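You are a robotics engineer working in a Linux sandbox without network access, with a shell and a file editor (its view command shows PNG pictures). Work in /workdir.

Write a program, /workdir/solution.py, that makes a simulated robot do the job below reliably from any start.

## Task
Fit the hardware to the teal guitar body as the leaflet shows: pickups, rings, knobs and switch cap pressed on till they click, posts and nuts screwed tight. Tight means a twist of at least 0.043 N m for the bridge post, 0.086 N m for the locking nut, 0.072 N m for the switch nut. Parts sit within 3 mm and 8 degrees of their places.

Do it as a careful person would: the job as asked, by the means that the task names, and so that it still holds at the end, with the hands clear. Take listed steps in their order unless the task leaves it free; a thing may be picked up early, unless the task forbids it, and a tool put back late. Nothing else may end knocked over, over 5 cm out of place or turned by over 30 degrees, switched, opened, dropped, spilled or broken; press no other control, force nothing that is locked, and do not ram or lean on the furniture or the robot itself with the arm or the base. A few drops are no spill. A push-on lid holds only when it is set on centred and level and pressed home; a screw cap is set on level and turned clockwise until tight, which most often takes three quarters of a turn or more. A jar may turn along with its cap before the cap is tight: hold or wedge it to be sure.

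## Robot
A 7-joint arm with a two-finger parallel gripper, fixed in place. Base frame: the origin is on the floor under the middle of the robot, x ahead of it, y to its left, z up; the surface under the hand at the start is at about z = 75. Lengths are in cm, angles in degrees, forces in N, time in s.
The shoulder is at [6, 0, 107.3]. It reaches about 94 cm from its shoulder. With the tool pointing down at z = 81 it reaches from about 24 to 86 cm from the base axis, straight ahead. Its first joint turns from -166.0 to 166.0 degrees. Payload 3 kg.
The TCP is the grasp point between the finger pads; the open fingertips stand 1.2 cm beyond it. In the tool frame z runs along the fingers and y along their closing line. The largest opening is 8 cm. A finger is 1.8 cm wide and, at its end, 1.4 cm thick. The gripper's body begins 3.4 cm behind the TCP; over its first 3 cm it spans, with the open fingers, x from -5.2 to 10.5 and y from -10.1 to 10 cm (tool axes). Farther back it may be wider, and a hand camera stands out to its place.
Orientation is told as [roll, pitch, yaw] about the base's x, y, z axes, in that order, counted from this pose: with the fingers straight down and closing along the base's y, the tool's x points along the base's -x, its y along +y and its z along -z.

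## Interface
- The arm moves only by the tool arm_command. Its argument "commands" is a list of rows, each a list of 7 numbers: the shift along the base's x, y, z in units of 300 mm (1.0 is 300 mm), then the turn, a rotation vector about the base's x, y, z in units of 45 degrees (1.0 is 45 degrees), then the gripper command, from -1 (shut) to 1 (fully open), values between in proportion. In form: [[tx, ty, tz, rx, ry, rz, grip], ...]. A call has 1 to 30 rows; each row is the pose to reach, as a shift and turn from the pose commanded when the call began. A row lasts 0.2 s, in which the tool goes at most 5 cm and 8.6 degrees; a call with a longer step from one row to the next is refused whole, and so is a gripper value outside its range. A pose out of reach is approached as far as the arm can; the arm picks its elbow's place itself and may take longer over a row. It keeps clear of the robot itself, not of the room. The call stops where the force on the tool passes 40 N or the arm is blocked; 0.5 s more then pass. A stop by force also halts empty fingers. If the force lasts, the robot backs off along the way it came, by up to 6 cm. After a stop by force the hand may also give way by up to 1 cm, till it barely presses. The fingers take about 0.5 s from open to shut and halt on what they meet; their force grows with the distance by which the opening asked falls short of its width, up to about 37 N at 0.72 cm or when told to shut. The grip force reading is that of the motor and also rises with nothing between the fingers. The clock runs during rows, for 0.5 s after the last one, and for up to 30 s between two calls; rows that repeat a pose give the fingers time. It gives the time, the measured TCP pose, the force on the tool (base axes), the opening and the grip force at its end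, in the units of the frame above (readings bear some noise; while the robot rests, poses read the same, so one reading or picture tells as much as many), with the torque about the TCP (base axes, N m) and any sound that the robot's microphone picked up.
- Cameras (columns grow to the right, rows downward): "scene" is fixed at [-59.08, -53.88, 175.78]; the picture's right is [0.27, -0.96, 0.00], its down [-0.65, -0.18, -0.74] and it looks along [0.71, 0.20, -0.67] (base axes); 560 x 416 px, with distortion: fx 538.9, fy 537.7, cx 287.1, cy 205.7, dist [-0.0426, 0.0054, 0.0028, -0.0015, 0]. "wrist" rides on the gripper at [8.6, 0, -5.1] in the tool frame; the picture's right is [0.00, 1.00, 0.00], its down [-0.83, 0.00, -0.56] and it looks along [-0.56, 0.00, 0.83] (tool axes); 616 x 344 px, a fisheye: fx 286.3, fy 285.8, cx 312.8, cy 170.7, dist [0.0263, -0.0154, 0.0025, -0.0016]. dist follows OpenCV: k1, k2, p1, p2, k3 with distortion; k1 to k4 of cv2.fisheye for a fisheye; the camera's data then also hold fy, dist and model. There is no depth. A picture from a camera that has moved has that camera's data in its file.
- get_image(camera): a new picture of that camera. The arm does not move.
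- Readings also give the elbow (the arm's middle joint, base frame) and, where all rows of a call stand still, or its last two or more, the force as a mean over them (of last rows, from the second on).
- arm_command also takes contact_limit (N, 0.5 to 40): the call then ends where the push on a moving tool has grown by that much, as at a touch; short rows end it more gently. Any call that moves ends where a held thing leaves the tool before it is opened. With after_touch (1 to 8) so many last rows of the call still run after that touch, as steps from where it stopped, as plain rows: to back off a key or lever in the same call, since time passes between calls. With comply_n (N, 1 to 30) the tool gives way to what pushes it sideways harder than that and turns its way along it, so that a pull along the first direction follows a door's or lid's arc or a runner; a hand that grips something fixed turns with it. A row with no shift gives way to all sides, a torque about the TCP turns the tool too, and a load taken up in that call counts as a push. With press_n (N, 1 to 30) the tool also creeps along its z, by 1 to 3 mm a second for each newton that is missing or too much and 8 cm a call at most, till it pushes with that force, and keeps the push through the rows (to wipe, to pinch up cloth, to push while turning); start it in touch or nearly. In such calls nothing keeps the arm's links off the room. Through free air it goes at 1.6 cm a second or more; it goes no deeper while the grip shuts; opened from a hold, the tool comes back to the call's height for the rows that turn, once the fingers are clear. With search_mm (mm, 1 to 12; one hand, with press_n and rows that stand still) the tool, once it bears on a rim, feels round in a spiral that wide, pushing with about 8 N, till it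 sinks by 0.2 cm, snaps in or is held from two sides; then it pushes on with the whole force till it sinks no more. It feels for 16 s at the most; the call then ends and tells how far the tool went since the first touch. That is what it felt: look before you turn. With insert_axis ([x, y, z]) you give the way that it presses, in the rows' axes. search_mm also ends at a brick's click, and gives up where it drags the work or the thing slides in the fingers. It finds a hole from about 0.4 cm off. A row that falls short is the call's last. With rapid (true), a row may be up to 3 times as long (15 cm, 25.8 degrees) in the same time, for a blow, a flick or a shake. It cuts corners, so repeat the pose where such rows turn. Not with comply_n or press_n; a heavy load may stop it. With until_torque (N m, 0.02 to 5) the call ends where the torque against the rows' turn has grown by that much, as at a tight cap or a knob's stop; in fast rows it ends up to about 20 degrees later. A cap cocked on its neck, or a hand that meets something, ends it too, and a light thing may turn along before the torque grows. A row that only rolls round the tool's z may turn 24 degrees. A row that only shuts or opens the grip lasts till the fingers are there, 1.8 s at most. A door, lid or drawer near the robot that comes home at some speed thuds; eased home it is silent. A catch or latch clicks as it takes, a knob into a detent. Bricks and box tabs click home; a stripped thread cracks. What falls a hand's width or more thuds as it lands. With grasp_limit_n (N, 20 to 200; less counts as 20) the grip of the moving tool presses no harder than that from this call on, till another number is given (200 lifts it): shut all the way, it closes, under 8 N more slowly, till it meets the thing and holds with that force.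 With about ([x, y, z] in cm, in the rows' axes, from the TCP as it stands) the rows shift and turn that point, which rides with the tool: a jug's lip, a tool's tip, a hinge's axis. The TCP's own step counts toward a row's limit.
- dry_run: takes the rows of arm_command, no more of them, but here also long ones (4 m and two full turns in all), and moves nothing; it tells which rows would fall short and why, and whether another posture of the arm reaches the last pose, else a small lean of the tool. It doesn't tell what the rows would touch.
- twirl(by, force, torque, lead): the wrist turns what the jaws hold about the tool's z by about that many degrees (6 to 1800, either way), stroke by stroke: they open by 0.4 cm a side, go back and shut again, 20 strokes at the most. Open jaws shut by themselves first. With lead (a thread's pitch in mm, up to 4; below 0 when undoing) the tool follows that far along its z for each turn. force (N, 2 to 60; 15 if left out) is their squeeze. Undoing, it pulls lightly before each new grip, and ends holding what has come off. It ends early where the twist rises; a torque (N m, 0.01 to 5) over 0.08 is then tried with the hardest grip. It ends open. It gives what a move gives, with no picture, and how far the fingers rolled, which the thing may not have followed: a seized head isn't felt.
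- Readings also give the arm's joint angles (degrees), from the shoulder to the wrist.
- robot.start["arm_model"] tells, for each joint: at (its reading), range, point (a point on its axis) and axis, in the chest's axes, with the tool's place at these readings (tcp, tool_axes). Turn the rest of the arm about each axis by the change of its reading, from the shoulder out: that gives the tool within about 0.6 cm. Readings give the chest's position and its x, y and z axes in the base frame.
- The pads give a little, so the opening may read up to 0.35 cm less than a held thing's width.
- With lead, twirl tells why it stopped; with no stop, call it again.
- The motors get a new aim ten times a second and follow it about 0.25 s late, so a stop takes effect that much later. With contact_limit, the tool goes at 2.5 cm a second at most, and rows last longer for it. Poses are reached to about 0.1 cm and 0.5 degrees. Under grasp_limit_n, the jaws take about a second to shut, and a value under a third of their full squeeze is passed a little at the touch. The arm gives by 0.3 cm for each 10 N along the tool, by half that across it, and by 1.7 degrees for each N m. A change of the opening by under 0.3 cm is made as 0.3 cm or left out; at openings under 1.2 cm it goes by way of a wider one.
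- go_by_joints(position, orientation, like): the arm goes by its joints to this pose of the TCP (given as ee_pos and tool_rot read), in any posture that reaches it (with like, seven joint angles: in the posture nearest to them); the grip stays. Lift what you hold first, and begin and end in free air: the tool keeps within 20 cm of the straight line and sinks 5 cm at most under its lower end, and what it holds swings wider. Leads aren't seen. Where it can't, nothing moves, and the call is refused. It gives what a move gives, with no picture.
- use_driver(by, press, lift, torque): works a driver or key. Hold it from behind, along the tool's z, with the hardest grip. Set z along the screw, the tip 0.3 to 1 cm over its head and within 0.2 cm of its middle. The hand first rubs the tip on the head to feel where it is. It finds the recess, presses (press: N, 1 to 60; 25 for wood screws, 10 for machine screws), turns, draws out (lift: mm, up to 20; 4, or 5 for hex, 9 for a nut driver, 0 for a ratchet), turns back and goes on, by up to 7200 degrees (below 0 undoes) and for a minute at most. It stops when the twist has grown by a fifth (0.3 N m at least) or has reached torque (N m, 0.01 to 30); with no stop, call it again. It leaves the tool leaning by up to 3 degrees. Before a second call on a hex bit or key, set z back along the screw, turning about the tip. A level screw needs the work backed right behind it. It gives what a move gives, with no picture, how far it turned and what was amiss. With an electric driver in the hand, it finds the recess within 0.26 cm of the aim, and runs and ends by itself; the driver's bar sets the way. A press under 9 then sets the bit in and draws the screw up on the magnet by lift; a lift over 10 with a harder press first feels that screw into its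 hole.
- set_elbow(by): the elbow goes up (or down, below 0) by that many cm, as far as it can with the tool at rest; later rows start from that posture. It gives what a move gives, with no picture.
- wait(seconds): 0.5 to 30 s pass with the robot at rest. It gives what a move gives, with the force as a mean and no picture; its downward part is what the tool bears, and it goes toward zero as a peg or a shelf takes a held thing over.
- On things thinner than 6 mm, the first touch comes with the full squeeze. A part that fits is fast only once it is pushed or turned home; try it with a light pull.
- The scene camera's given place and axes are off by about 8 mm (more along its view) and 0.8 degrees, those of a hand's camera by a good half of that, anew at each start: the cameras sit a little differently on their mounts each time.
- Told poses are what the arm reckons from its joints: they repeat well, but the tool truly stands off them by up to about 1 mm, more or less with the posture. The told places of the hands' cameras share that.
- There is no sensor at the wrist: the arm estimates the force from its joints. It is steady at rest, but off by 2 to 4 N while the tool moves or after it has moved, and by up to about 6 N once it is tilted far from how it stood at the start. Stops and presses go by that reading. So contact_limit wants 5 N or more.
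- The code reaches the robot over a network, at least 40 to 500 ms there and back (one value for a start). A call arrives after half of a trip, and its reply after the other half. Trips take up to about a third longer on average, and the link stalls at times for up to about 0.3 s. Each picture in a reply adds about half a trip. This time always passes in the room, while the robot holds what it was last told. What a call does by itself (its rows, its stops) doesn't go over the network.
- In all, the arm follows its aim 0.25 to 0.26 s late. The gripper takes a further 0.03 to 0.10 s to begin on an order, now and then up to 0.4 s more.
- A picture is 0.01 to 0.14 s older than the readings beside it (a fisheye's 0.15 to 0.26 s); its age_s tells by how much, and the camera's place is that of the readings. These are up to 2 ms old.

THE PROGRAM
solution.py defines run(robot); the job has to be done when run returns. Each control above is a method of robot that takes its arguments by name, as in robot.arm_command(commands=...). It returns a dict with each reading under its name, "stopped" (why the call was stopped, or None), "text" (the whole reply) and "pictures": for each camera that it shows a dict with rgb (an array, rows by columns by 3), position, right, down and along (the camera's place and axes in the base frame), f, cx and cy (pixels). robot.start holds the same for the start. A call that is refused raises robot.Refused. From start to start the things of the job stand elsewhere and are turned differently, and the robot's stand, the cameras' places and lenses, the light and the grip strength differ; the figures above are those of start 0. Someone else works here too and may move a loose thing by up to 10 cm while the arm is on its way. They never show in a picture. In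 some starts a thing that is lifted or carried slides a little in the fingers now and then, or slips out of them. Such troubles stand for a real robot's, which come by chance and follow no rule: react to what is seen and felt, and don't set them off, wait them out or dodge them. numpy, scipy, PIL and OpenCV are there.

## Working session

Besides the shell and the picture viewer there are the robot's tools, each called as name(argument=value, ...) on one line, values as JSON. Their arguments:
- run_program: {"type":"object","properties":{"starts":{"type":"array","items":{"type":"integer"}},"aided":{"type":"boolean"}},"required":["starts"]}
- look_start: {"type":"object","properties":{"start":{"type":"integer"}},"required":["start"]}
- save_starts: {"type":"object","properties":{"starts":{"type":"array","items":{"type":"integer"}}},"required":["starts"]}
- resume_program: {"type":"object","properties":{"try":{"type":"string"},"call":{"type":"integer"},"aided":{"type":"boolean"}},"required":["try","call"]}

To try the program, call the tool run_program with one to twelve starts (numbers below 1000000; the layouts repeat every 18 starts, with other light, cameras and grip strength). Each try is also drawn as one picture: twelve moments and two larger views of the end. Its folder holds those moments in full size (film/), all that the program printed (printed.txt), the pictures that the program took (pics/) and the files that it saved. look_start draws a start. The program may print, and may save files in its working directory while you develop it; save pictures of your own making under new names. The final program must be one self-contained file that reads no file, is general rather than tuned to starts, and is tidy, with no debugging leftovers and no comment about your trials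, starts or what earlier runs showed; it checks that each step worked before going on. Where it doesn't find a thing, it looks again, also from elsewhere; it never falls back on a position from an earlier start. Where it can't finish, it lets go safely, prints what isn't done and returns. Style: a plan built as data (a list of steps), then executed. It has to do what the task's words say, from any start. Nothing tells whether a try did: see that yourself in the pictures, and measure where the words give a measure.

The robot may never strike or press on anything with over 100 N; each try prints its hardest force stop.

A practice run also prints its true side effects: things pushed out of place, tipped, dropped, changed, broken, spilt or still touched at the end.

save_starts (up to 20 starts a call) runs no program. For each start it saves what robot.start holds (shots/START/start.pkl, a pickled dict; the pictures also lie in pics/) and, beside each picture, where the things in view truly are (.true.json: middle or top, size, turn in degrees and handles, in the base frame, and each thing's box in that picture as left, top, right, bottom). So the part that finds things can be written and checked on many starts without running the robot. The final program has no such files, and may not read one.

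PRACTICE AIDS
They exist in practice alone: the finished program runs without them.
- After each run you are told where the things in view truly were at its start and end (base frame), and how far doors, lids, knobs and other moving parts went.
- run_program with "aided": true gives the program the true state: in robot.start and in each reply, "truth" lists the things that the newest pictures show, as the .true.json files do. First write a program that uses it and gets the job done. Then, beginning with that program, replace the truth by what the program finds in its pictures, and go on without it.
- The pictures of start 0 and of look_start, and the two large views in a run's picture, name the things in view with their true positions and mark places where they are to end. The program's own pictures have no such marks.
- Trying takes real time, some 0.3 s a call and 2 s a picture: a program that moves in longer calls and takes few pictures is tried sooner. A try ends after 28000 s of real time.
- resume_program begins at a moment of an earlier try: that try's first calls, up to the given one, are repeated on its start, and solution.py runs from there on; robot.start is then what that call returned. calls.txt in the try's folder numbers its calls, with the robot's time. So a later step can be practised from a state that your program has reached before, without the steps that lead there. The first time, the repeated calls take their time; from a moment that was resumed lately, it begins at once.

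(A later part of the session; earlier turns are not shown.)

```bash
cd /workdir && ls -la && wc -l src/*.py exp/*.py dev/*.py
```

```text
total 108
drwxr-xr-x 10 agent agent  4096 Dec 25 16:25 .
drwxr-xr-x 22 root  root   4096 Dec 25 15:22 ..
drwxr-xr-x  2 agent agent  4096 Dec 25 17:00 __pycache__
-rwxr-xr-x  1 agent agent   192 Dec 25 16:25 build.sh
drwxr-xr-x  3 agent agent  4096 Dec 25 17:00 dev
drwxr-xr-x  2 agent agent  4096 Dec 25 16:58 exp
-rw-r--r--  1 agent agent 23124 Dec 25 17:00 lib.py
drwxr-xr-x  2 agent agent  4096 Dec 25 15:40 pics
drwxr-xr-x 41 agent agent  4096 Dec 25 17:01 runs
drwxr-xr-x 20 agent agent  4096 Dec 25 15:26 shots
-rw-r--r--  1 agent agent 32421 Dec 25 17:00 solution.py
drwxr-xr-x  2 agent agent  4096 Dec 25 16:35 src
drwxr-xr-x  3 agent agent  4096 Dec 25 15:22 start0
   89 src/10_geometry.py
   59 src/20_camera.py
  149 src/30_arm.py
  107 src/35_relief.py
  123 src/50_body.py
   41 exp/collect.py
   50 exp/collect2.py
   13 exp/j1.py
   89 exp/mech1.py
   41 dev/base0.py
   49 dev/cal1.py
   16 dev/cal2.py
   43 dev/cam.py
   11 dev/crop.py
   21 dev/ds.py
   13 dev/e1.py
   12 dev/e2.py
   17 dev/e3.py
   25 dev/e4.py
   19 dev/e5.py
   15 dev/e6.py
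   14 dev/e7.py
   54 dev/e8.py
   12 dev/fg.py
   14 dev/fx.py
   10 dev/fx2.py
   21 dev/fx3.py
   23 dev/lay.py
   42 dev/mech0.py
    9 dev/mont.py
   11 dev/pt.py
 1212 total
```

```bash
cd /workdir && cat src/10_geometry.py src/20_camera.py src/30_arm.py
```

```text
"""Fits the hardware to the teal guitar body, in the order of the leaflet.

Lengths are in cm, angles in degrees, forces in N. A pose of the tool is [x, y, z, roll, pitch, yaw].
The body's frame has its origin on the top face, x toward the neck and y toward the knobs.
"""
import copy
import itertools

import cv2
import numpy as np
from scipy.optimize import least_squares
from scipy.spatial.transform import Rotation

X, Y, Z = np.eye(3)
FINGERS_DOWN = np.diag([-1.0, 1.0, -1.0])


class Trouble(Exception):
    """A step did not go as it should."""


# ---------------------------------------------------------------- geometry

def unit(v):
    return v / (np.linalg.norm(v, axis=-1, keepdims=True) + 1e-12)


def turn(axis, degrees):
    return Rotation.from_rotvec(unit(np.asarray(axis, float)) * degrees, degrees=True).as_matrix()


def angle_between(a, b):
    return np.degrees(np.arccos(np.clip(unit(a) @ unit(b), -1, 1)))


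def heading(v):
    return np.degrees(np.arctan2(v[1], v[0]))


def wrap(degrees, period=360):
    return (degrees + period / 2) % period - period / 2


def grid(*axes):
    return np.array(list(itertools.product(*axes)), float)


class Frame:
    """A place p with axes R (columns)."""

    def __init__(self, p=(0, 0, 0), R=np.eye(3)):
        self.p, self.R = np.array(p, float), np.array(R, float)

    def __call__(self, points):
        return np.asarray(points, float) @ self.R.T + self.p

    def __matmul__(self, other):
        return Frame(self(other.p), self.R @ other.R)

    def local(self, points):
        return (np.asarray(points, float) - self.p) @ self.R

    @property
    def inverse(self):
        return Frame(-self.p @ self.R, self.R.T)

    @property
    def up(self):
        return self.R[:, 2]

    @property
    def yaw(self):
        return heading(self.R[:, 0])


def level_frame(x, y, z, yaw):
    return Frame((x, y, z), turn(Z, yaw))


def tool_frame(pose):
    return Frame(pose[:3], Rotation.from_euler("xyz", pose[3:], degrees=True).as_matrix() @ FINGERS_DOWN)


def tool_pose(frame):
    return np.r_[frame.p, Rotation.from_matrix(frame.R @ FINGERS_DOWN).as_euler("xyz", degrees=True)]


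def shifted(pose, shift):
    return pose + np.r_[shift, 0, 0, 0]


# ---------------------------------------------------------------- cameras

class View:
    """A picture with its camera. The frame's axes are the picture's right, down and along."""

    def __init__(self, data):
        u, _, v = np.linalg.svd(np.array([data["right"], data["down"], data["along"]], float).T)
        self.frame = Frame(data["position"], u @ v)
        self.focal = np.array([data["f"], data.get("fy", data["f"])])
        self.centre = np.array([data["cx"], data["cy"]])
        self.dist = np.array(data.get("dist", np.zeros(5)), float)
        self.fisheye = data.get("model") == "fisheye"
        self.rgb = data["rgb"]
        self.usable = np.ones(self.rgb.shape[:2], np.float32)

    def moved(self, frame):
        view = copy.copy(self)
        view.frame = frame
        return view

    def corrected(self, mount_error):
        return self.moved(self.frame @ Frame(mount_error[:3], Rotation.from_rotvec(mount_error[3:], True).as_matrix()))

    def project(self, points):
        q, k = self.frame.local(points), self.dist
        if self.fisheye:
            r = np.hypot(q[..., 0], q[..., 1]) + 1e-12
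            t = np.minimum(np.arctan2(r, q[..., 2]), 1.6)
            s = t * t
            scale = t * (1 + s * (k[0] + s * (k[1] + s * (k[2] + s * k[3])))) / r
            return q[..., :2] * scale[..., None] * self.focal + self.centre
        x, y = q[..., 0] / q[..., 2], q[..., 1] / q[..., 2]
        s = x * x + y * y
        gain = 1 + s * (k[0] + s * (k[1] + s * k[4]))
        bent = [x * gain + 2 * k[2] * x * y + k[3] * (s + 2 * x * x),
                y * gain + 2 * k[3] * x * y + k[2] * (s + 2 * y * y)]
        return np.stack(bent, -1) * self.focal + self.centre


def sample(image, pixels):
    """The image's values at these pixels, zero outside it."""
    flat = np.asarray(pixels, np.float32).reshape(-1, 2)
    padded = np.pad(flat, ((0, -len(flat) % 1024), (0, 0))).reshape(-1, 1024, 2)
    values = cv2.remap(image, padded, None, cv2.INTER_LINEAR)
    return values.reshape(-1, *image.shape[2:])[:len(flat)].reshape(*pixels.shape[:-1], *image.shape[2:])


def unblocked(view, tool, opening):
    """The part of a picture of the hand's camera that shows neither the fingers nor the lens's dark rim."""
    height, width = view.usable.shape
    columns, rows = np.meshgrid(np.arange(width), np.arange(height))
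    mask = (np.hypot(columns - view.centre[0], rows - view.centre[1]) < 1.03 * view.focal[0]).astype(np.float32)
    for side in (1, -1):
        for low, high, thick in ((-1.0, 1.2, 1.6), (-3.6, -0.8, 3.0)):
            corners = tool(grid((-1.2, 1.2), side * (opening / 2 + np.array([-0.2, thick])), (low, high)))
            cv2.fillConvexPoly(mask, cv2.convexHull(view.project(corners).astype(np.int32)), 0)
    return mask


# ---------------------------------------------------------------- the arm

TIP = 1.2
WIDE_OPEN = 8.0


def finger_points(opening):
    """Points on the outside of the fingers, in the tool's frame."""
    across = np.linspace(-0.9, 0.9, 5)
    points = [grid(across, opening / 2 + np.linspace(0, thick, 5), [z])
              for z, thick in ((TIP, 1.4), (0.3, 1.4), (-0.7, 1.4), (-1.4, 2.0), (-2.2, 2.65))]
    points = np.vstack(points)
    return np.vstack([points, points * [1, -1, 1]])


PALM_POINTS = np.vstack([
    grid([-2.2, 0, 2.2], np.linspace(-10.1, 10.1, 13), [-3.5]),
    grid([-3.0, 3.0], np.linspace(-10.1, 10.1, 9), [-6.5, -10]),
    grid([-5.2], [-2.5, 0, 2.5], [-4.4, -8]),
    grid([5, 7, 8.7, 10.4], [-2.2, 0, 2.2], [-4.3]),
    grid([11.5], [-2.2, 0, 2.2], [-6.5]),
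    [[6 * np.cos(a), 6 * np.sin(a), z] for a in np.arange(8) * np.pi / 4 for z in (-12, -17, -24)]])


def line(start, end, step=4.0, angle_step=7.5):
    """The rows from one pose to another."""
    change = end - start
    count = max(1, int(np.ceil(max(np.linalg.norm(change[:3]) / step, np.abs(change[3:]).sum() / angle_step))))
    return [start + change * (i + 1) / count for i in range(count)]


class Arm:
    def __init__(self, robot):
        self.robot = robot
        start = robot.start
        self.model = {key: np.array(value, float) for key, value in start["arm_model"].items()}
        self.chest = Frame(start["chest position"], np.array(start["chest axes"]).T)
        self.shoulder = self.chest(self.model["point"][0])
        self.opening = WIDE_OPEN
        self.sounds = []
        self.note(start)

    def note(self, reply):
        self.reply = reply
        self.pose = np.r_[reply["ee_pos"], reply["tool_rot"]]
        self.joints = np.array(reply["joint angles"], float)
        self.pose[5] = self.unwound(self.pose, self.joints)
        self.width = reply["grip_width"]
        self.stopped = reply["stopped"]
        self.sounds += [text[6:].strip() for text in reply["text"].splitlines() if text.startswith("heard:")]
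        return reply

    @property
    def tool(self):
        return tool_frame(self.pose)

    def forward(self, joints):
        """The tool's frame and each joint's point and axis at these joint angles."""
        moved, points, axes = self.chest, [], []
        for point, axis, change in zip(self.model["point"], self.model["axis"], joints - self.model["at"]):
            points.append(moved(point))
            axes.append(moved.R @ axis)
            R = cv2.Rodrigues(axis * np.radians(change))[0]
            moved = moved @ Frame(point - R @ point, R)
        return moved @ Frame(self.model["tcp"], self.model["tool_axes"].T), np.array(points), np.array(axes)

    def posture(self, pose):
        """The pose with a yaw that the arm can take, and the joint angles there; None out of reach.

        The elbow is up, and swung to the left the more the nearer the hand is, where the arm would else lock.
        """
        goal = tool_frame(pose)
        away = (goal(-20.7 * Z) - self.shoulder) * [1, 1, 0]
        left = np.cross(Z, unit(away))
        swing = np.interp(np.linalg.norm(away), (22, 27, 33, 68), (26, 22, 14, 0))
        low, high = self.model["range"].T + [[4, 4, 4, 36, 20, 6, 10], [-4, -4, -4, -0.5, -20, -6, -10]]
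        joints = [heading(away), 25, 0, 130, 0, 30, heading(away) - pose[5]] + min(swing, 18) * np.array([6, 0, -5, 0, 4, 0, -3])
        for _ in range(25):
            tool, points, axes = self.forward(joints)
            error = np.r_[goal.p - tool.p, 30 * cv2.Rodrigues(goal.R @ tool.R.T)[0].ravel(),
                          swing - (points[3] - self.shoulder) @ left]
            if np.linalg.norm(error) < 0.2:
                middle = (low[6] + high[6]) / 2
                joints[6] = middle + wrap(joints[6] - middle)
                if (joints < low).any() or (joints > high).any():
                    return None
                return np.r_[pose[:5], self.unwound(pose, joints)], joints
            elbow = np.cross(axes, points[3] - points) @ left * (np.arange(7) < 3)
            jacobian = np.c_[np.cross(axes, tool.p - points), 30 * axes, elbow].T
            step = np.degrees(jacobian.T @ np.linalg.solve(jacobian @ jacobian.T + np.eye(7), error))
            joints += step * min(1, 30 / np.abs(step).max())
        return None

    def unwound(self, pose, joints):
        """The pose's yaw within the one turn that the last joint can make."""
        near = heading(pose[:3] - self.shoulder) - joints[6]
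        return near + wrap(pose[5] - near)

    def command(self, rows, **options):
        grip = self.opening / 4 - 1
        return self.note(self.robot.arm_command(commands=[[*map(float, row), grip] for row in rows], **options))

    def follow(self, path, **options):
        """Runs through the poses, one a row. Tells whether it got through without a stop."""
        path = list(path)
        while path:
            path = line(self.pose, path[0], 4.8, 8.4) + path[1:]
            start, rows = self.tool, []
            while path and len(rows) < 30:
                frame = tool_frame(path[0])
                spin = Rotation.from_matrix(frame.R @ start.R.T).as_rotvec(degrees=True)
                if np.linalg.norm(spin) > 170:
                    break
                rows.append(np.r_[(frame.p - start.p) / 30, spin / 45])
                last = path.pop(0)
            self.command(rows, **options)
            if self.stopped or np.abs(self.pose - last).max() > 4:
                return False
        return True

    def move(self, pose, step=4.0, **options):
        return self.follow(line(self.pose, pose, step), **options)

    def swing_to(self, pose, joints):
        """Goes by the joints. Tells whether it got there."""
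        try:
            self.note(self.robot.go_by_joints(position=pose[:3].tolist(), like=joints.tolist(),
                                              orientation=wrap(pose[3:]).tolist()))
        except self.robot.Refused:
            return False
        return not self.stopped

    def settle(self, pose):
        """Takes out what is left of the error in reaching a pose."""
        for _ in range(3):
            error = np.abs(pose - self.pose)
            if error[:3].max() < 0.025 and error[3:].max() < 0.3:
                break
            self.follow(line(self.pose, pose) + [pose])

    def rest(self, rows=2, **options):
        return self.command([np.zeros(6)] * rows, **options)

    def jaws(self, opening, **options):
        self.opening = float(np.clip(opening, 0, WIDE_OPEN))
        self.rest(**options)
        return self.width
```

```bash
cd /workdir && cat src/35_relief.py src/50_body.py
```

```text
# ---------------------------------------------------------------- keeping clear of things

class Relief:
    """The height of what stands on the table, on a grid in a level frame."""
    CELL = 0.2
    CORNER = np.array([-75.0, -45.0])
    SHAPE = (425, 750)

    def __init__(self, frame, floor):
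        self.frame, self.floor = frame, floor
        self.heights = np.full(self.SHAPE, floor, np.float32)
        self.grown = {}

    def cells(self, points):
        cells = np.rint((self.frame.local(points)[..., :2] - self.CORNER) / self.CELL).astype(int)
        return np.clip(cells[..., 1], 0, self.SHAPE[0] - 1), np.clip(cells[..., 0], 0, self.SHAPE[1] - 1)

    def add_prism(self, outline):
        mask = np.zeros(self.SHAPE, np.uint8)
        cv2.fillPoly(mask, [np.stack(self.cells(outline)[::-1], -1).astype(np.int32)], 1)
        np.maximum(self.heights, mask * np.float32(outline[:, 2].max()), out=self.heights)

    def add_points(self, points):
        np.maximum.at(self.heights, self.cells(points), points[:, 2])

    def height(self, points, margin=0.0):
        """The highest thing within a margin of each point."""
        size = 2 * int(round(margin / self.CELL)) + 1
        if size not in self.grown:
            self.grown[size] = cv2.dilate(self.heights, cv2.getStructuringElement(cv2.MORPH_ELLIPSE, (size, size)))
        return self.grown[size][self.cells(points)]

    def gap(self, points, margin=0.0):
        """How far a set of points stays above everything."""
        return (points[..., 2] - self.height(points, margin)).min(-1)


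def route(arm, goal, relief, load, extra_height):
    """A clear way to above a pose, as low as may be: the pose to rise to, then the postures to swing through."""
    hand = np.vstack([PALM_POINTS, finger_points(arm.opening)[::3]] + ([] if load is None else [load]))

    def clear(start, end):
        for t in np.linspace(0, 1, 3 + int(np.abs(end - start).max() / 5)):
            points = arm.forward(start + (end - start) * t)[0](hand)
            if min(relief.gap(points, 1.4) - 1.0, points[:, 2].min() - relief.floor - 4.5) < extra_height:
                return False
        return True

    def risen(pose):
        tool, points, axes = arm.forward(arm.joints)
        jacobian = np.c_[np.cross(axes, tool.p - points), 30 * axes].T
        wanted = np.r_[pose[:3] - arm.pose[:3], 0, 0, 0]
        return arm.joints + np.degrees(jacobian.T @ np.linalg.solve(jacobian @ jacobian.T + 4 * np.eye(6), wanted))

    for height in np.arange(min(arm.pose[2], goal[2]), relief.floor + 40):
        first, last = (np.r_[pose[:2], max(pose[2], height), pose[3:]] for pose in (arm.pose, goal))
        halfway = (first + last) / 2
        halfway[:3] = arm.shoulder + unit((halfway[:3] - arm.shoulder) * [1, 1, 0]) * 48
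        halfway[2] = max(first[2], last[2])
        for poses in ([last], [halfway, last]):
            stops = [arm.posture(pose) for pose in poses]
            if all(stops):
                joints = [risen(first)] + [stop[1] for stop in stops]
                if all(clear(a, b) for a, b in zip(joints, joints[1:])):
                    return first, stops
    raise Trouble("there is no clear way for the hand")


def travel(arm, goal, relief, load=None):
    """Takes the hand to a pose, over everything. load holds the points of what it carries."""
    for extra_height in (0, 2, 5):
        first, stops = route(arm, goal, relief, load, extra_height)
        if first[2] > arm.pose[2] + 0.1:
            arm.move(first, 1.5)
        elif first[2] > arm.pose[2] - 0.1:
            arm.stopped = None
        if not arm.stopped and all(arm.swing_to(*stop) for stop in stops):
            goal = np.r_[goal[:5], stops[-1][0][5]]
            if goal[2] > arm.pose[2] - 0.3 or arm.move(goal, 1.5):
                return goal
        if arm.stopped:
            break
    raise Trouble(f"the hand did not get there: {arm.stopped}")


def viewpoint(arm, lens, relief, target, distance, zenith, azimuth):
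    """A pose from which the hand's camera sees the target from that side, or None.

    lens is a view whose frame is the camera's mount on the tool.
    """
    place = target + distance * turn(Z, azimuth) @ turn(Y, zenith) @ Z
    angles = grid((0, -20, 20), (-20, -10, 0, 10, 20, 30), azimuth + 180 + np.arange(-90, 91, 22.5))
    axes = Rotation.from_euler("xyz", angles, degrees=True).as_matrix() @ FINGERS_DOWN
    tcps = place - axes @ lens.frame.p
    pixels = lens.project(np.einsum("nij,ni->nj", axes, target - tcps)) / lens.centre
    off = np.linalg.norm((pixels - [1, 0.8]) / [0.4, 0.45], axis=1)
    cost = off + np.abs(angles[:, :2]) @ [0.03, 0.02] + np.abs(wrap(angles[:, 2] - arm.pose[5])) / 150
    hand = np.vstack([PALM_POINTS, finger_points(arm.opening)])
    for i in np.argsort(cost):
        points = Frame(tcps[i], axes[i])(hand)
        if off[i] < 1 and relief.gap(points, 1.4) > 1.1 and points[:, 2].min() > relief.floor + 4.6:
            found = arm.posture(np.r_[tcps[i], angles[i]])
            if found and found[1][3] < 169:
                return found[0]
    return None


# ---------------------------------------------------------------- the body, and the hand's camera checked against it

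TABLE_ABOUT = 75.0
BODY_THICKNESS = 4.2
BODY_OUTLINE = np.array([
    (-12.8, 13.9), (-16.4, 11.8), (-18.6, 8.6), (-19.1, 5.8), (-17.4, 0.2), (-19.4, -5.8), (-18.6, -9.8),
    (-15.6, -12.9), (-10, -14.3), (-2.8, -13), (2, -10.4), (5.4, -9.5), (8.8, -10.5), (14.8, -12.3), (19.6, -11),
    (21.8, -7.4), (19.6, -2.9), (19.6, 2.9), (16.7, 5.8), (18.8, 10.2), (14, 11.3), (6, 9.6), (-3, 13.2), (-9, 14.5)])
BRIDGE_CAVITY, NECK_CAVITY = 1.0, 10.8
CAVITY = (4.09, 7.3, 0.0)
BETWEEN_CAVITIES = ((BRIDGE_CAVITY + NECK_CAVITY) / 2, 0, 0)


def tealness(rgb):
    rgb = rgb.astype(np.float32)
    return (rgb[..., 1] + rgb[..., 2] - 2 * rgb[..., 0]) / (rgb.sum(-1) + 13)


def body_template(yaw, cell):
    """Positive where the body's top is teal, negative in its cavities and round it."""
    size = int(54 / cell) | 1
    corners = np.array([(-1, -1), (1, -1), (1, 1), (-1, 1)]) / 2
    holes = [corners * CAVITY[:2] + (x, 0) for x in (BRIDGE_CAVITY, NECK_CAVITY)] + [corners * (5, 5.7) + (17.1, 0)]
    image = np.zeros((size, size), np.float32)
    shapes = [(BODY_OUTLINE * 1.15, -0.7), (BODY_OUTLINE, 1)] + [(hole, -2) for hole in holes]
    for outline, value in shapes:
        cv2.fillPoly(image, [np.rint(outline @ turn(Z, yaw)[:2, :2].T / cell + size // 2).astype(np.int32)], value)
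    return image / np.maximum(image, 0).sum()


def find_body(views, near=None):
    """The body's frame to about a centimetre, and the share of its top that shows there."""
    z = TABLE_ABOUT + BODY_THICKNESS
    if near is None:
        cell, xs, ys, yaws = 1.0, np.arange(-30, 125), np.arange(-110, 110), np.arange(0, 360, 5)
    else:
        cell, yaws = 0.25, near.yaw + np.arange(-8, 8.1)
        xs, ys = (np.arange(-33, 33, cell) + middle for middle in near.p[:2])
    points = np.stack(np.broadcast_arrays(xs[None], ys[:, None], z), -1)
    teal = np.max([sample((tealness(view.rgb) > 0.2) * view.usable, view.project(points)) for view in views], 0)
    best = (-1, None)
    for yaw in yaws:
        template = body_template(yaw, cell)
        _, share, _, (column, row) = cv2.minMaxLoc(cv2.matchTemplate(teal, template, cv2.TM_CCORR))
        if share > best[0]:
            best = share, level_frame(*points[row + len(template) // 2, column + len(template) // 2], yaw)
    return best[1], best[0]


def rim_points(view, body, blocks):
    """Points where the teal ends round the cavities, with their outward normals.

    blocks holds for each cavity's x the boxes (width, length, height) that stand there.
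    """
    spots = np.array([(side, t) for side in (-1, 1) for t in np.linspace(-0.83, 0.83, 14)] +
                     [(t, side) for side in (-1, 1) for t in np.linspace(-0.7, 0.7, 8)])
    outward = np.c_[np.trunc(spots), np.zeros(len(spots))]
    eye = body.local(view.frame.p)
    points = []
    for x, boxes in blocks.items():
        edges = np.array([np.c_[spots * (w / 2, l / 2) + (x, 0), np.full(len(spots), z)]
                          for w, l, h in boxes for z in (0, h)])
        on_top = eye + (edges - eye) * eye[2] / (eye[2] - edges[..., 2:])
        points.append(edges[(on_top * outward).sum(-1).argmax(0), np.arange(len(spots))])
    return np.vstack(points), np.tile(outward, (len(blocks), 1))


def teal_edges(view, points, outward, reach):
    """Where the picture turns teal, within reach pixels of these points: which are found, their pixels, normals."""
    pixels = view.project(points)
    along = unit(view.project(points + 0.05 * np.cross(outward, Z)) - pixels)
    normal = along[:, ::-1] * [-1, 1]
    normal *= np.sign(((view.project(points + 0.05 * outward) - pixels) * normal).sum(1, keepdims=True))
    offsets = np.arange(-reach - 3, reach + 3.1, 0.5)
    across = pixels[:, None] + normal[:, None] * offsets[:, None]
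    image = view.rgb.astype(np.float32)
    colours = np.mean([sample(image, across + along[:, None] * k) for k in range(-2, 3)], 0)
    teal = tealness(colours)
    rise = teal[:, 8:] - teal[:, :-8]
    found = (rise.max(1) > 0.35) & (sample(view.usable, across).min(1) > 0.99)
    index, rows = rise.argmax(1) + 4, np.arange(len(points))[:, None]
    for _ in range(2):
        found &= (index >= 6) & (index < len(offsets) - 6)
        index = np.clip(index, 6, len(offsets) - 7)
        window = colours[rows, index[:, None] + np.arange(-6, 7)]
        inner, step = window[:, :2].mean(1), window[:, -2:].mean(1) - window[:, :2].mean(1)
        share = np.einsum("nkc,nc->nk", window[:, 2:-2] - inner[:, None], step) / ((step ** 2).sum(1)[:, None] + 1)
        edge = offsets[index] + (4.5 - share.sum(1)) / 2
        index = np.rint((edge - offsets[0]) * 2).astype(int)
    return found, pixels + normal * edge[:, None], normal


def fit_rims(views, body, blocks, calibrate=False):
    """Fits the body's frame to the rims; to calibrate, also its height and the error of the camera's mount.

    Gives the frame, the mount's error and how many rim points agree.
    """
    state = np.r_[body.p[:2], body.yaw, body.p[2], np.zeros(6)]
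    free = 10 if calibrate else 3

    def unpack(values):
        x, y, yaw, z, *mount_error = np.r_[values, state[free:]]
        return level_frame(x, y, z, yaw), [view.corrected(np.array(mount_error)) for view in views]

    def errors(values):
        frame, cameras = unpack(values)
        return np.concatenate([((camera.project(frame(points)) - pixels) * normals).sum(1)
                               for camera, (points, pixels, normals) in zip(cameras, matches)])

    for round_, reach in enumerate((14, 12, 8, 4, 3, 3)):
        frame, cameras = unpack(state[:free])
        matches = []
        for camera in cameras:
            seen = find_body([camera], frame)[0] if calibrate and round_ == 0 else frame
            points, outward = rim_points(camera, seen, blocks)
            found, pixels, normals = teal_edges(camera, seen(points), outward @ seen.R.T, reach)
            matches.append((points[found], pixels[found], normals[found]))
        if sum(len(points) for points, _, _ in matches) < 20:
            return body, state[4:], 0
        state[:free] = least_squares(errors, state[:free], loss="cauchy", f_scale=reach / 8).x
    return unpack(state[:free])[0], state[4:], int((np.abs(errors(state[:free])) < 0.6).sum())
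```

```bash
cd /workdir && cat exp/collect2.py exp/mech1.py dev/ds.py dev/mont.py dev/crop.py; cat build.sh
```

```text
import pickle,time
OUT=np.array([(-12.8,13.9),(-16.4,11.8),(-18.6,8.6),(-19.1,5.8),(-17.4,0.2),(-19.4,-5.8),(-18.6,-9.8),(-15.6,-12.9),(-10,-14.3),(-2.8,-13),(2,-10.4),(5.4,-9.5),(8.8,-10.5),(14.8,-12.3),(19.6,-11),(21.8,-7.4),(19.3,2.85),(16.7,5.8),(18.8,10.2),(14,11.3),(6,9.6),(-3,13.2),(-9,14.5)])
_p=print
def print(*a): _p(*a,file=LOG,flush=True)
def run(robot):
    global LOG; LOG=open('log.txt','w'); key=KEY[robot.start['ee_pos'][0]]; full=key in (3,6,9,10,12,15,16,17)
    arm=Arm(robot); T=robot.start['truth']; log=[]
    b=[t for t in T if 'body' in t['name']][0]; yaw=b['yaw']+180
    B=level_frame(*b['centre'][:2],79.2,yaw)@Frame((-1.15,-.1,0))
    rel=Relief(B,75.)
    rel.add_prism(B(np.c_[OUT,np.full(len(OUT),2.4)]))
    rel.add_points(B(grid(np.arange(-26,32,.15),[-16],[-4.2])[:,None]+np.arange(0,31,.25)[:,None]*[0,-.5,.866]).reshape(-1,3))
    rel.add_prism(B(np.array([(-70,-31,90),(70,-31,90),(70,-44,90),(-70,-44,90)])))
    lens=View(robot.start['pictures']['wrist']); lens=lens.moved(arm.tool.inverse@lens.frame)
    seen={}; cal=[]
    def look(label,P,dist,zen,az,alts=(0,)):
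        for d in alts:
            pose=viewpoint(arm,lens,rel,np.array(P,float),dist,zen,az+d)
            if pose is not None: break
        else:
            print('no view',label); return
        t0=time.time(); pose=travel(arm,pose,rel); ok=1
        if not ok or np.abs(arm.pose-pose).max()>1: print('SHORT',label,pose.round(1),arm.pose,arm.stopped,arm.reply['joint angles'])
        r=robot.get_image(camera='wrist'); p=dict(r['pictures']['wrist']); p.pop('rgb')
        v=View(r['pictures']['wrist']); v.usable=unblocked(v,arm.tool,arm.opening); cal.append(v)
        log.append(dict(label=label,P=np.array(P),pose=arm.pose.copy(),joints=arm.reply['joint angles'],cam=p,truth=r['truth'],t=arm.reply['t']))
        for t in r['truth']:
            L=seen.setdefault(t['name'],[])
            if not any(np.linalg.norm(np.subtract(u['centre'],t['centre']))<.6 for u in L): L.append(t)
    A=(0,30,-30,60,-60)
    look('top',B((0,0,0)),32,15,yaw+90,A)
    for dist,zen,az in ((16,30,10),(17,0,10),(22,30,90),(17,0,180),(16,30,180)): look('cal',B((5.9,0,0)),dist,zen,yaw+az,A)
    look('leaflet',B((2,-22,5)),26,50,yaw+90,A)
    for t in T: seen.setdefault(t['name'],[]); seen[t['name']]+=[t]*(not any(u['centre']==t['centre'] for u in seen[t['name']]))
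    for sx in (1,-1) if full else ():
        for x,y,az in ((27,-11,90),(40,-11,90+sx*-45),(42,0,90-sx*90),(40,11,90),(27,11,90+sx*45),(30,0,90)):
            look('survey',B((sx*x-(sx<0)*-2,y,-3.2)),23,18,yaw+az,A)
    parts=[t for n,L in seen.items() for t in L if 'body' not in n and 'rack' not in n and 'leaflet' not in n]
    parts.sort(key=lambda t:B.local(t['centre'])[0])
    for i,t in enumerate(parts if full else []):
        bear=heading(np.array(t['centre'])-arm.shoulder)
        for az in (90,210,330)[::1 if i%2 else -1]:
            look(t['name'],t['centre'],15 if max(t['size'])<4 else 17,30,bear+az,A)
    print({n:len(L) for n,L in seen.items()},arm.reply['t'])
    if full: pickle.dump(log,open('log.pkl','wb'))
    b,m,n=fit_rims(cal[1:6],find_body(cal[:1],B)[0],BL,True)
    Mech(arm,rel,lens,b,m,seen).go(KEY[robot.start['ee_pos'][0]])
BL={x:[CAVITY] for x in (BRIDGE_CAVITY,NECK_CAVITY)}
KEY={44.79: 0, 48.17: 1, 4.74: 2, 43.64: 3, 36.92: 4, 42.05: 5, 45.4: 6, 47.78: 7, 37.25: 8, 30.84: 9, 51.71: 10, 33.85: 11, 26.89: 12, 39.88: 13, 37.73: 14, 28.81: 15, 42.41: 16, 52.03: 17}

def short(r): return '%s F%s w%s J%s | '%(r['ee_pos'],np.round(r.get('mean force',r['ft_force']),1),r['grip_width'],np.round(r['joint angles']).astype(int))+' | '.join(l[:60] for l in r['text'].split('\n') if l.startswith(('stopped','heard','the tool','fingers','strokes')))
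def short0(r): return ' | '.join(l.replace('the commanded pose','cp').replace('the force on the tool','F')[:75] for l in r['text'].split('\n') if not l.startswith(('elbow','chest','ft_force','grip_force','stops so'))).replace(', ',',')
class Mech:
    def __init__(s,arm,rel,lens,b,m,seen): s.a=arm; s.rel=rel; s.lens=lens; s.b=b; s.m=m; s.N=seen
    def P(s,tag): print(tag,short(s.a.reply))
    def travel(s,pose):
        pose=np.array(pose,float); pose=travel(s.a,np.r_[pose[:2],max(pose[2],0),pose[3:]],s.rel,np.array([[0,0,1.6]])); s.a.settle(pose)
        if np.abs(s.a.pose-pose).max()>.3: s.P('SHORT %s'%pose.round(2))
        return pose
    def track(s):
        s.travel(viewpoint(s.a,s.lens,s.rel,s.b((3,0,0)),17,25,s.b.yaw+100)); r=s.a.robot.get_image(camera='wrist')
        v=View(r['pictures']['wrist']).corrected(s.m); v.usable=unblocked(v,s.a.tool,s.a.opening)
        b,_,n=fit_rims([v],s.b,BL); print('track',s.b.local(b.p).round(2),round(b.yaw-s.b.yaw,2),n); s.b=b
    def truth(s,name,near):
        r=s.a.robot.get_image(camera='wrist'); L=[t for t in r['truth'] if t['name']==name]
        t=min(L,key=lambda t:np.linalg.norm(np.subtract(t['centre'],near))) if L else None
        if t: print('  TRUE',name,t['centre'],t['yaw'],t['tilt'],t['foot_top_z'],'in body',s.b.local(t['centre']).round(2))
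        return t
    def pick(s,name,i,w,tip,yaw=None,centre=True):
        t=s.N[name][i]; a=s.a; a.jaws(w+1.6)
        for _ in range(2):
            y=t['yaw']+90 if yaw is None else yaw; bear=heading(np.array(t['centre'])); y=bear+wrap(y-bear,180)
            s.travel([*t['centre'][:2],t['foot_top_z'][0]+tip+1.2+3,0,0,y]); u=s.truth(name,t['centre']) or t
            if u['centre']==t['centre']: break
            t=u
        pose=shifted(a.pose,-3*Z); pose[:2]=t['centre'][:2]
        a.move(pose,.6,contact_limit=6); a.settle(pose)
        if yaw is not None and centre:
            a.jaws(0,grasp_limit_n=20); a.jaws(w+1.2); pose[5]+=90; a.move(pose); a.settle(pose)
        a.jaws(0,grasp_limit_n=200); a.rest(); s.P('pick '+name); s.h=a.pose[2]-t['foot_top_z'][0]; s.w=w; s.name=name
    def over(s,x,y,z,yaw):
        s.S=s.b((x,y,z)); s.travel([*s.b((x,y,z+s.h+.3)),0,0,yaw]); s.P('over')
    def down(s,d,step=.1):
        s.a.move(shifted(s.a.pose,-d*Z),step,contact_limit=5); s.P('down h=%.2f'%s.hh())
    def hh(s): return s.a.pose[2]-s.h-s.b.p[2]
    def still(s,**k): s.a.rest(3,**k); s.P('%s h=%.2f'%(k,s.hh()))
    def press(s,seq=(10,14,18,22,26,30),**k):
        s.a.sounds=[]
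        for f in seq:
            s.still(press_n=f,**k)
            if s.a.sounds or s.a.stopped: break
    def twirl(s,**k):
        s.a.note(s.a.robot.twirl(**k)); s.a.opening=s.a.width; s.P('twirl %s h=%.2f'%(k,s.hh())); return s.a.stopped
    def screw(s,torque,lead,strip=()):
        for i in range(5):
            if s.twirl(by=720,force=15,torque=torque,lead=lead): break
        for q in strip:
            s.twirl(by=60,force=40,torque=q,lead=lead)
            if 'crack' in s.a.reply['text']: break
    def pull(s):
        a=s.a; p=a.pose.copy(); a.jaws(0); a.rest(3); s.P('before pull'); a.move(shifted(a.pose,.6*Z),.1,contact_limit=5); a.rest(3); s.P('pull'); a.move(p,.2)
    def out(s):
        s.a.jaws(s.w+.8); s.a.move(shifted(s.a.pose,6*Z),1.5); s.truth(s.name,s.S)
    def tail(s):
        s.track(); s.pick('tailpiece',0,1.8,.2); s.over(-8.6,0,2.2,s.b.yaw-90); s.down(2.4)
        if s.hh()>.8: s.still(press_n=5,search_mm=3)
        s.out()
    def lock(s,i,y,strip=(),search=False):
        s.track(); s.pick('locking nut',i,1.6,.3,0); s.over(-8.6,y,2.2,s.b.yaw-45); s.down(1.5)
        if search: s.still(press_n=5,search_mm=2)
        s.screw(.12,.8,strip); s.out()
    def post(s,i,y,strip=()):
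        s.track(); s.pick('bridge post',i,1.8,.3,0); s.over(-3.8,y,.55,s.b.yaw-45); s.down(1.)
        if s.hh()>.42: s.still(press_n=5,search_mm=3)
        s.screw(.085,.5,strip); s.out()
    def pickup(s,name,x,**k):
        s.track(); s.pick(name,0,3.8,1.6); s.over(x,0,0,s.b.yaw-90); s.down(1.7); s.press(**k); s.pull(); s.out()
    def probe(s,x,y,z,depth,offs,yaw):
        for o in offs:
            p=np.r_[s.b((x+o,y,z+s.h+.25)),0,0,yaw]; s.a.move(np.r_[s.a.pose[:2],p[2:5],s.a.pose[5]],.2); p[5]=s.a.pose[5]; s.a.move(p); s.a.settle(p)
            s.a.move(shifted(p,-depth*Z),.05,contact_limit=5); s.still(press_n=4); print('   ^ offset',o,'lateral',s.b.local(s.a.pose[:3])[:2].round(2)-[x,y])
    def go(s,k):
        print('EXP',k); Y=s.b.yaw
        if k==5:
            s.tail(); s.lock(0,4.1)
            s.track(); s.pick('locking nut',1,1.6,.3,0); s.over(-8.6,-4.1,2.2,Y-90); s.probe(-8.6,-4.1,2.2,.8,(.5,.35,.25,.18,.1,0),Y-90)
        if k==3:
            s.track(); s.pick('bridge post',0,1.8,.3,0); s.over(-3.8,3.7,.55,Y-90); s.probe(-3.8,3.7,.55,.8,(.4,.3,.2,.15,.1,0),Y-90); s.screw(.085,.5,(.1,.13,.16,.2,.3)); s.out()
        if k in (0,13):
            s.track(); s.pick('switch plate',0,3.4,-.15,0); s.over(15,-8.4,2.3,Y-90); s.down(2.7,.15); s.out()
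            s.track(); s.pick('switch nut',0,1.8,.15,Y-90+90,False); s.over(15,-8.4,2.3,Y-90); s.down(2.5,.15); s.probe(15,-8.4,.9,.8,(.25,.15,0),Y-90)
            s.screw(.11,1); s.out()
        if k in (9,16):
            s.pickup('chrome pickup',10.8); s.pickup('black pickup',1,comply_n=5) if k==9 else 0
        if k==6:
            s.post(0,3.7); s.post(1,-3.7); s.track(); s.pick('bridge',0,1.3,.2); s.over(-3.8,0,2.2,Y-90); s.down(2.4)
            if s.hh()>1.5: s.still(press_n=5,search_mm=3)
            s.out()
import sys,glob,pickle,os; sys.path.insert(0,'/workdir')
from lib import *
np.set_printoptions(suppress=True,precision=2,linewidth=170)
def rd(s): return sorted(glob.glob(f'/workdir/runs/01[2-6]_start{s}/log.pkl'))[-1][:-8]
def raw(s):
    d=rd(s); log=pickle.load(open(d+'/log.pkl','rb')); fs=sorted(glob.glob(d+'/pics/*wrist.png'))[1:]
    for e,f in zip(log,fs):
        v=View(dict(e['cam'],rgb=cv2.imread(f)[...,::-1].copy())); v.usable=unblocked(v,tool_frame(e['pose']),8); e['view']=v
    return log
def truebody(T):
    b=[t for t in T if 'body' in t['name']][0]
    return level_frame(*b['centre'][:2],79.2,b['yaw']+180)@Frame((-1.15,-.1,0))
def load(s):
    log=raw(s); f=rd(s)+'/cal.pkl'
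    if not os.path.exists(f):
        b0=find_body([log[0]['view']],truebody(log[0]['truth']))[0]
        b,m,n=fit_rims([e['view'] for e in log if e['label']=='cal'],b0,{x:[CAVITY] for x in (BRIDGE_CAVITY,NECK_CAVITY)},True)
        pickle.dump((b.p,b.R,m,n),open(f,'wb'))
    p,R,m,n=pickle.load(open(f,'rb'))
    for e in log: e['view']=e['view'].corrected(m)
    return log,Frame(p,R)
import sys,cv2,numpy as np
# mont.py out cols scale files...
out,cols,sc=sys.argv[1],int(sys.argv[2]),float(sys.argv[3])
ims=[cv2.resize(cv2.imread(f),None,fx=sc,fy=sc,interpolation=cv2.INTER_CUBIC) for f in sys.argv[4:]]
h=max(i.shape[0] for i in ims); w=max(i.shape[1] for i in ims)
ims=[cv2.copyMakeBorder(i,0,h-i.shape[0],0,w-i.shape[1],0) for i in ims]
for i,f in zip(ims,sys.argv[4:]): cv2.putText(i,f.split('/')[-1][:-4],(3,14),0,0.5,(0,255,255),1)
while len(ims)%cols: ims.append(ims[0]*0)
cv2.imwrite(out,np.vstack([np.hstack(ims[r:r+cols]) for r in range(0,len(ims),cols)]))
from cam import *
def closeup(c,P,half=1.6,n=200,gain=True):
    P=np.array(P,float); d=P-c.pos; d/=np.linalg.norm(d); ex=np.cross(d,[0,0,1.]); ex/=np.linalg.norm(ex); ey=np.cross(d,ex)
    im=ortho(c,P-half*(ex+ey),ex,ey,2*half+1e-6,2*half+1e-6,2*half/n).astype('f4')
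    if gain: im=255*np.clip(im/np.percentile(im,99.5),0,1)**.75
    im=im.astype('u1'); cv2.putText(im,'%d %.0f'%(np.degrees(np.arccos(-d[2])),np.linalg.norm(P-c.pos)),(2,12),0,.4,(255,255,0),1); return im
def seen(c,P,maxd=16):
    uv=c.proj(P); return 30<uv[0]<590 and 15<uv[1]<260 and np.linalg.norm(c.pos-P)<maxd
def grid(rows,path):
    n=max(map(len,rows)); z=rows[0][0]*0
    cv2.imwrite(path,np.vstack([np.hstack(r+[z]*(n-len(r))) for r in rows])[...,::-1])
#!/bin/bash
# build.sh [extra files]: solution.py = src/*.py + extras
cd /workdir; cat src/*.py > lib.py; cat lib.py "$@" > solution.py; python3 -m py_compile solution.py && wc -l solution.py
```

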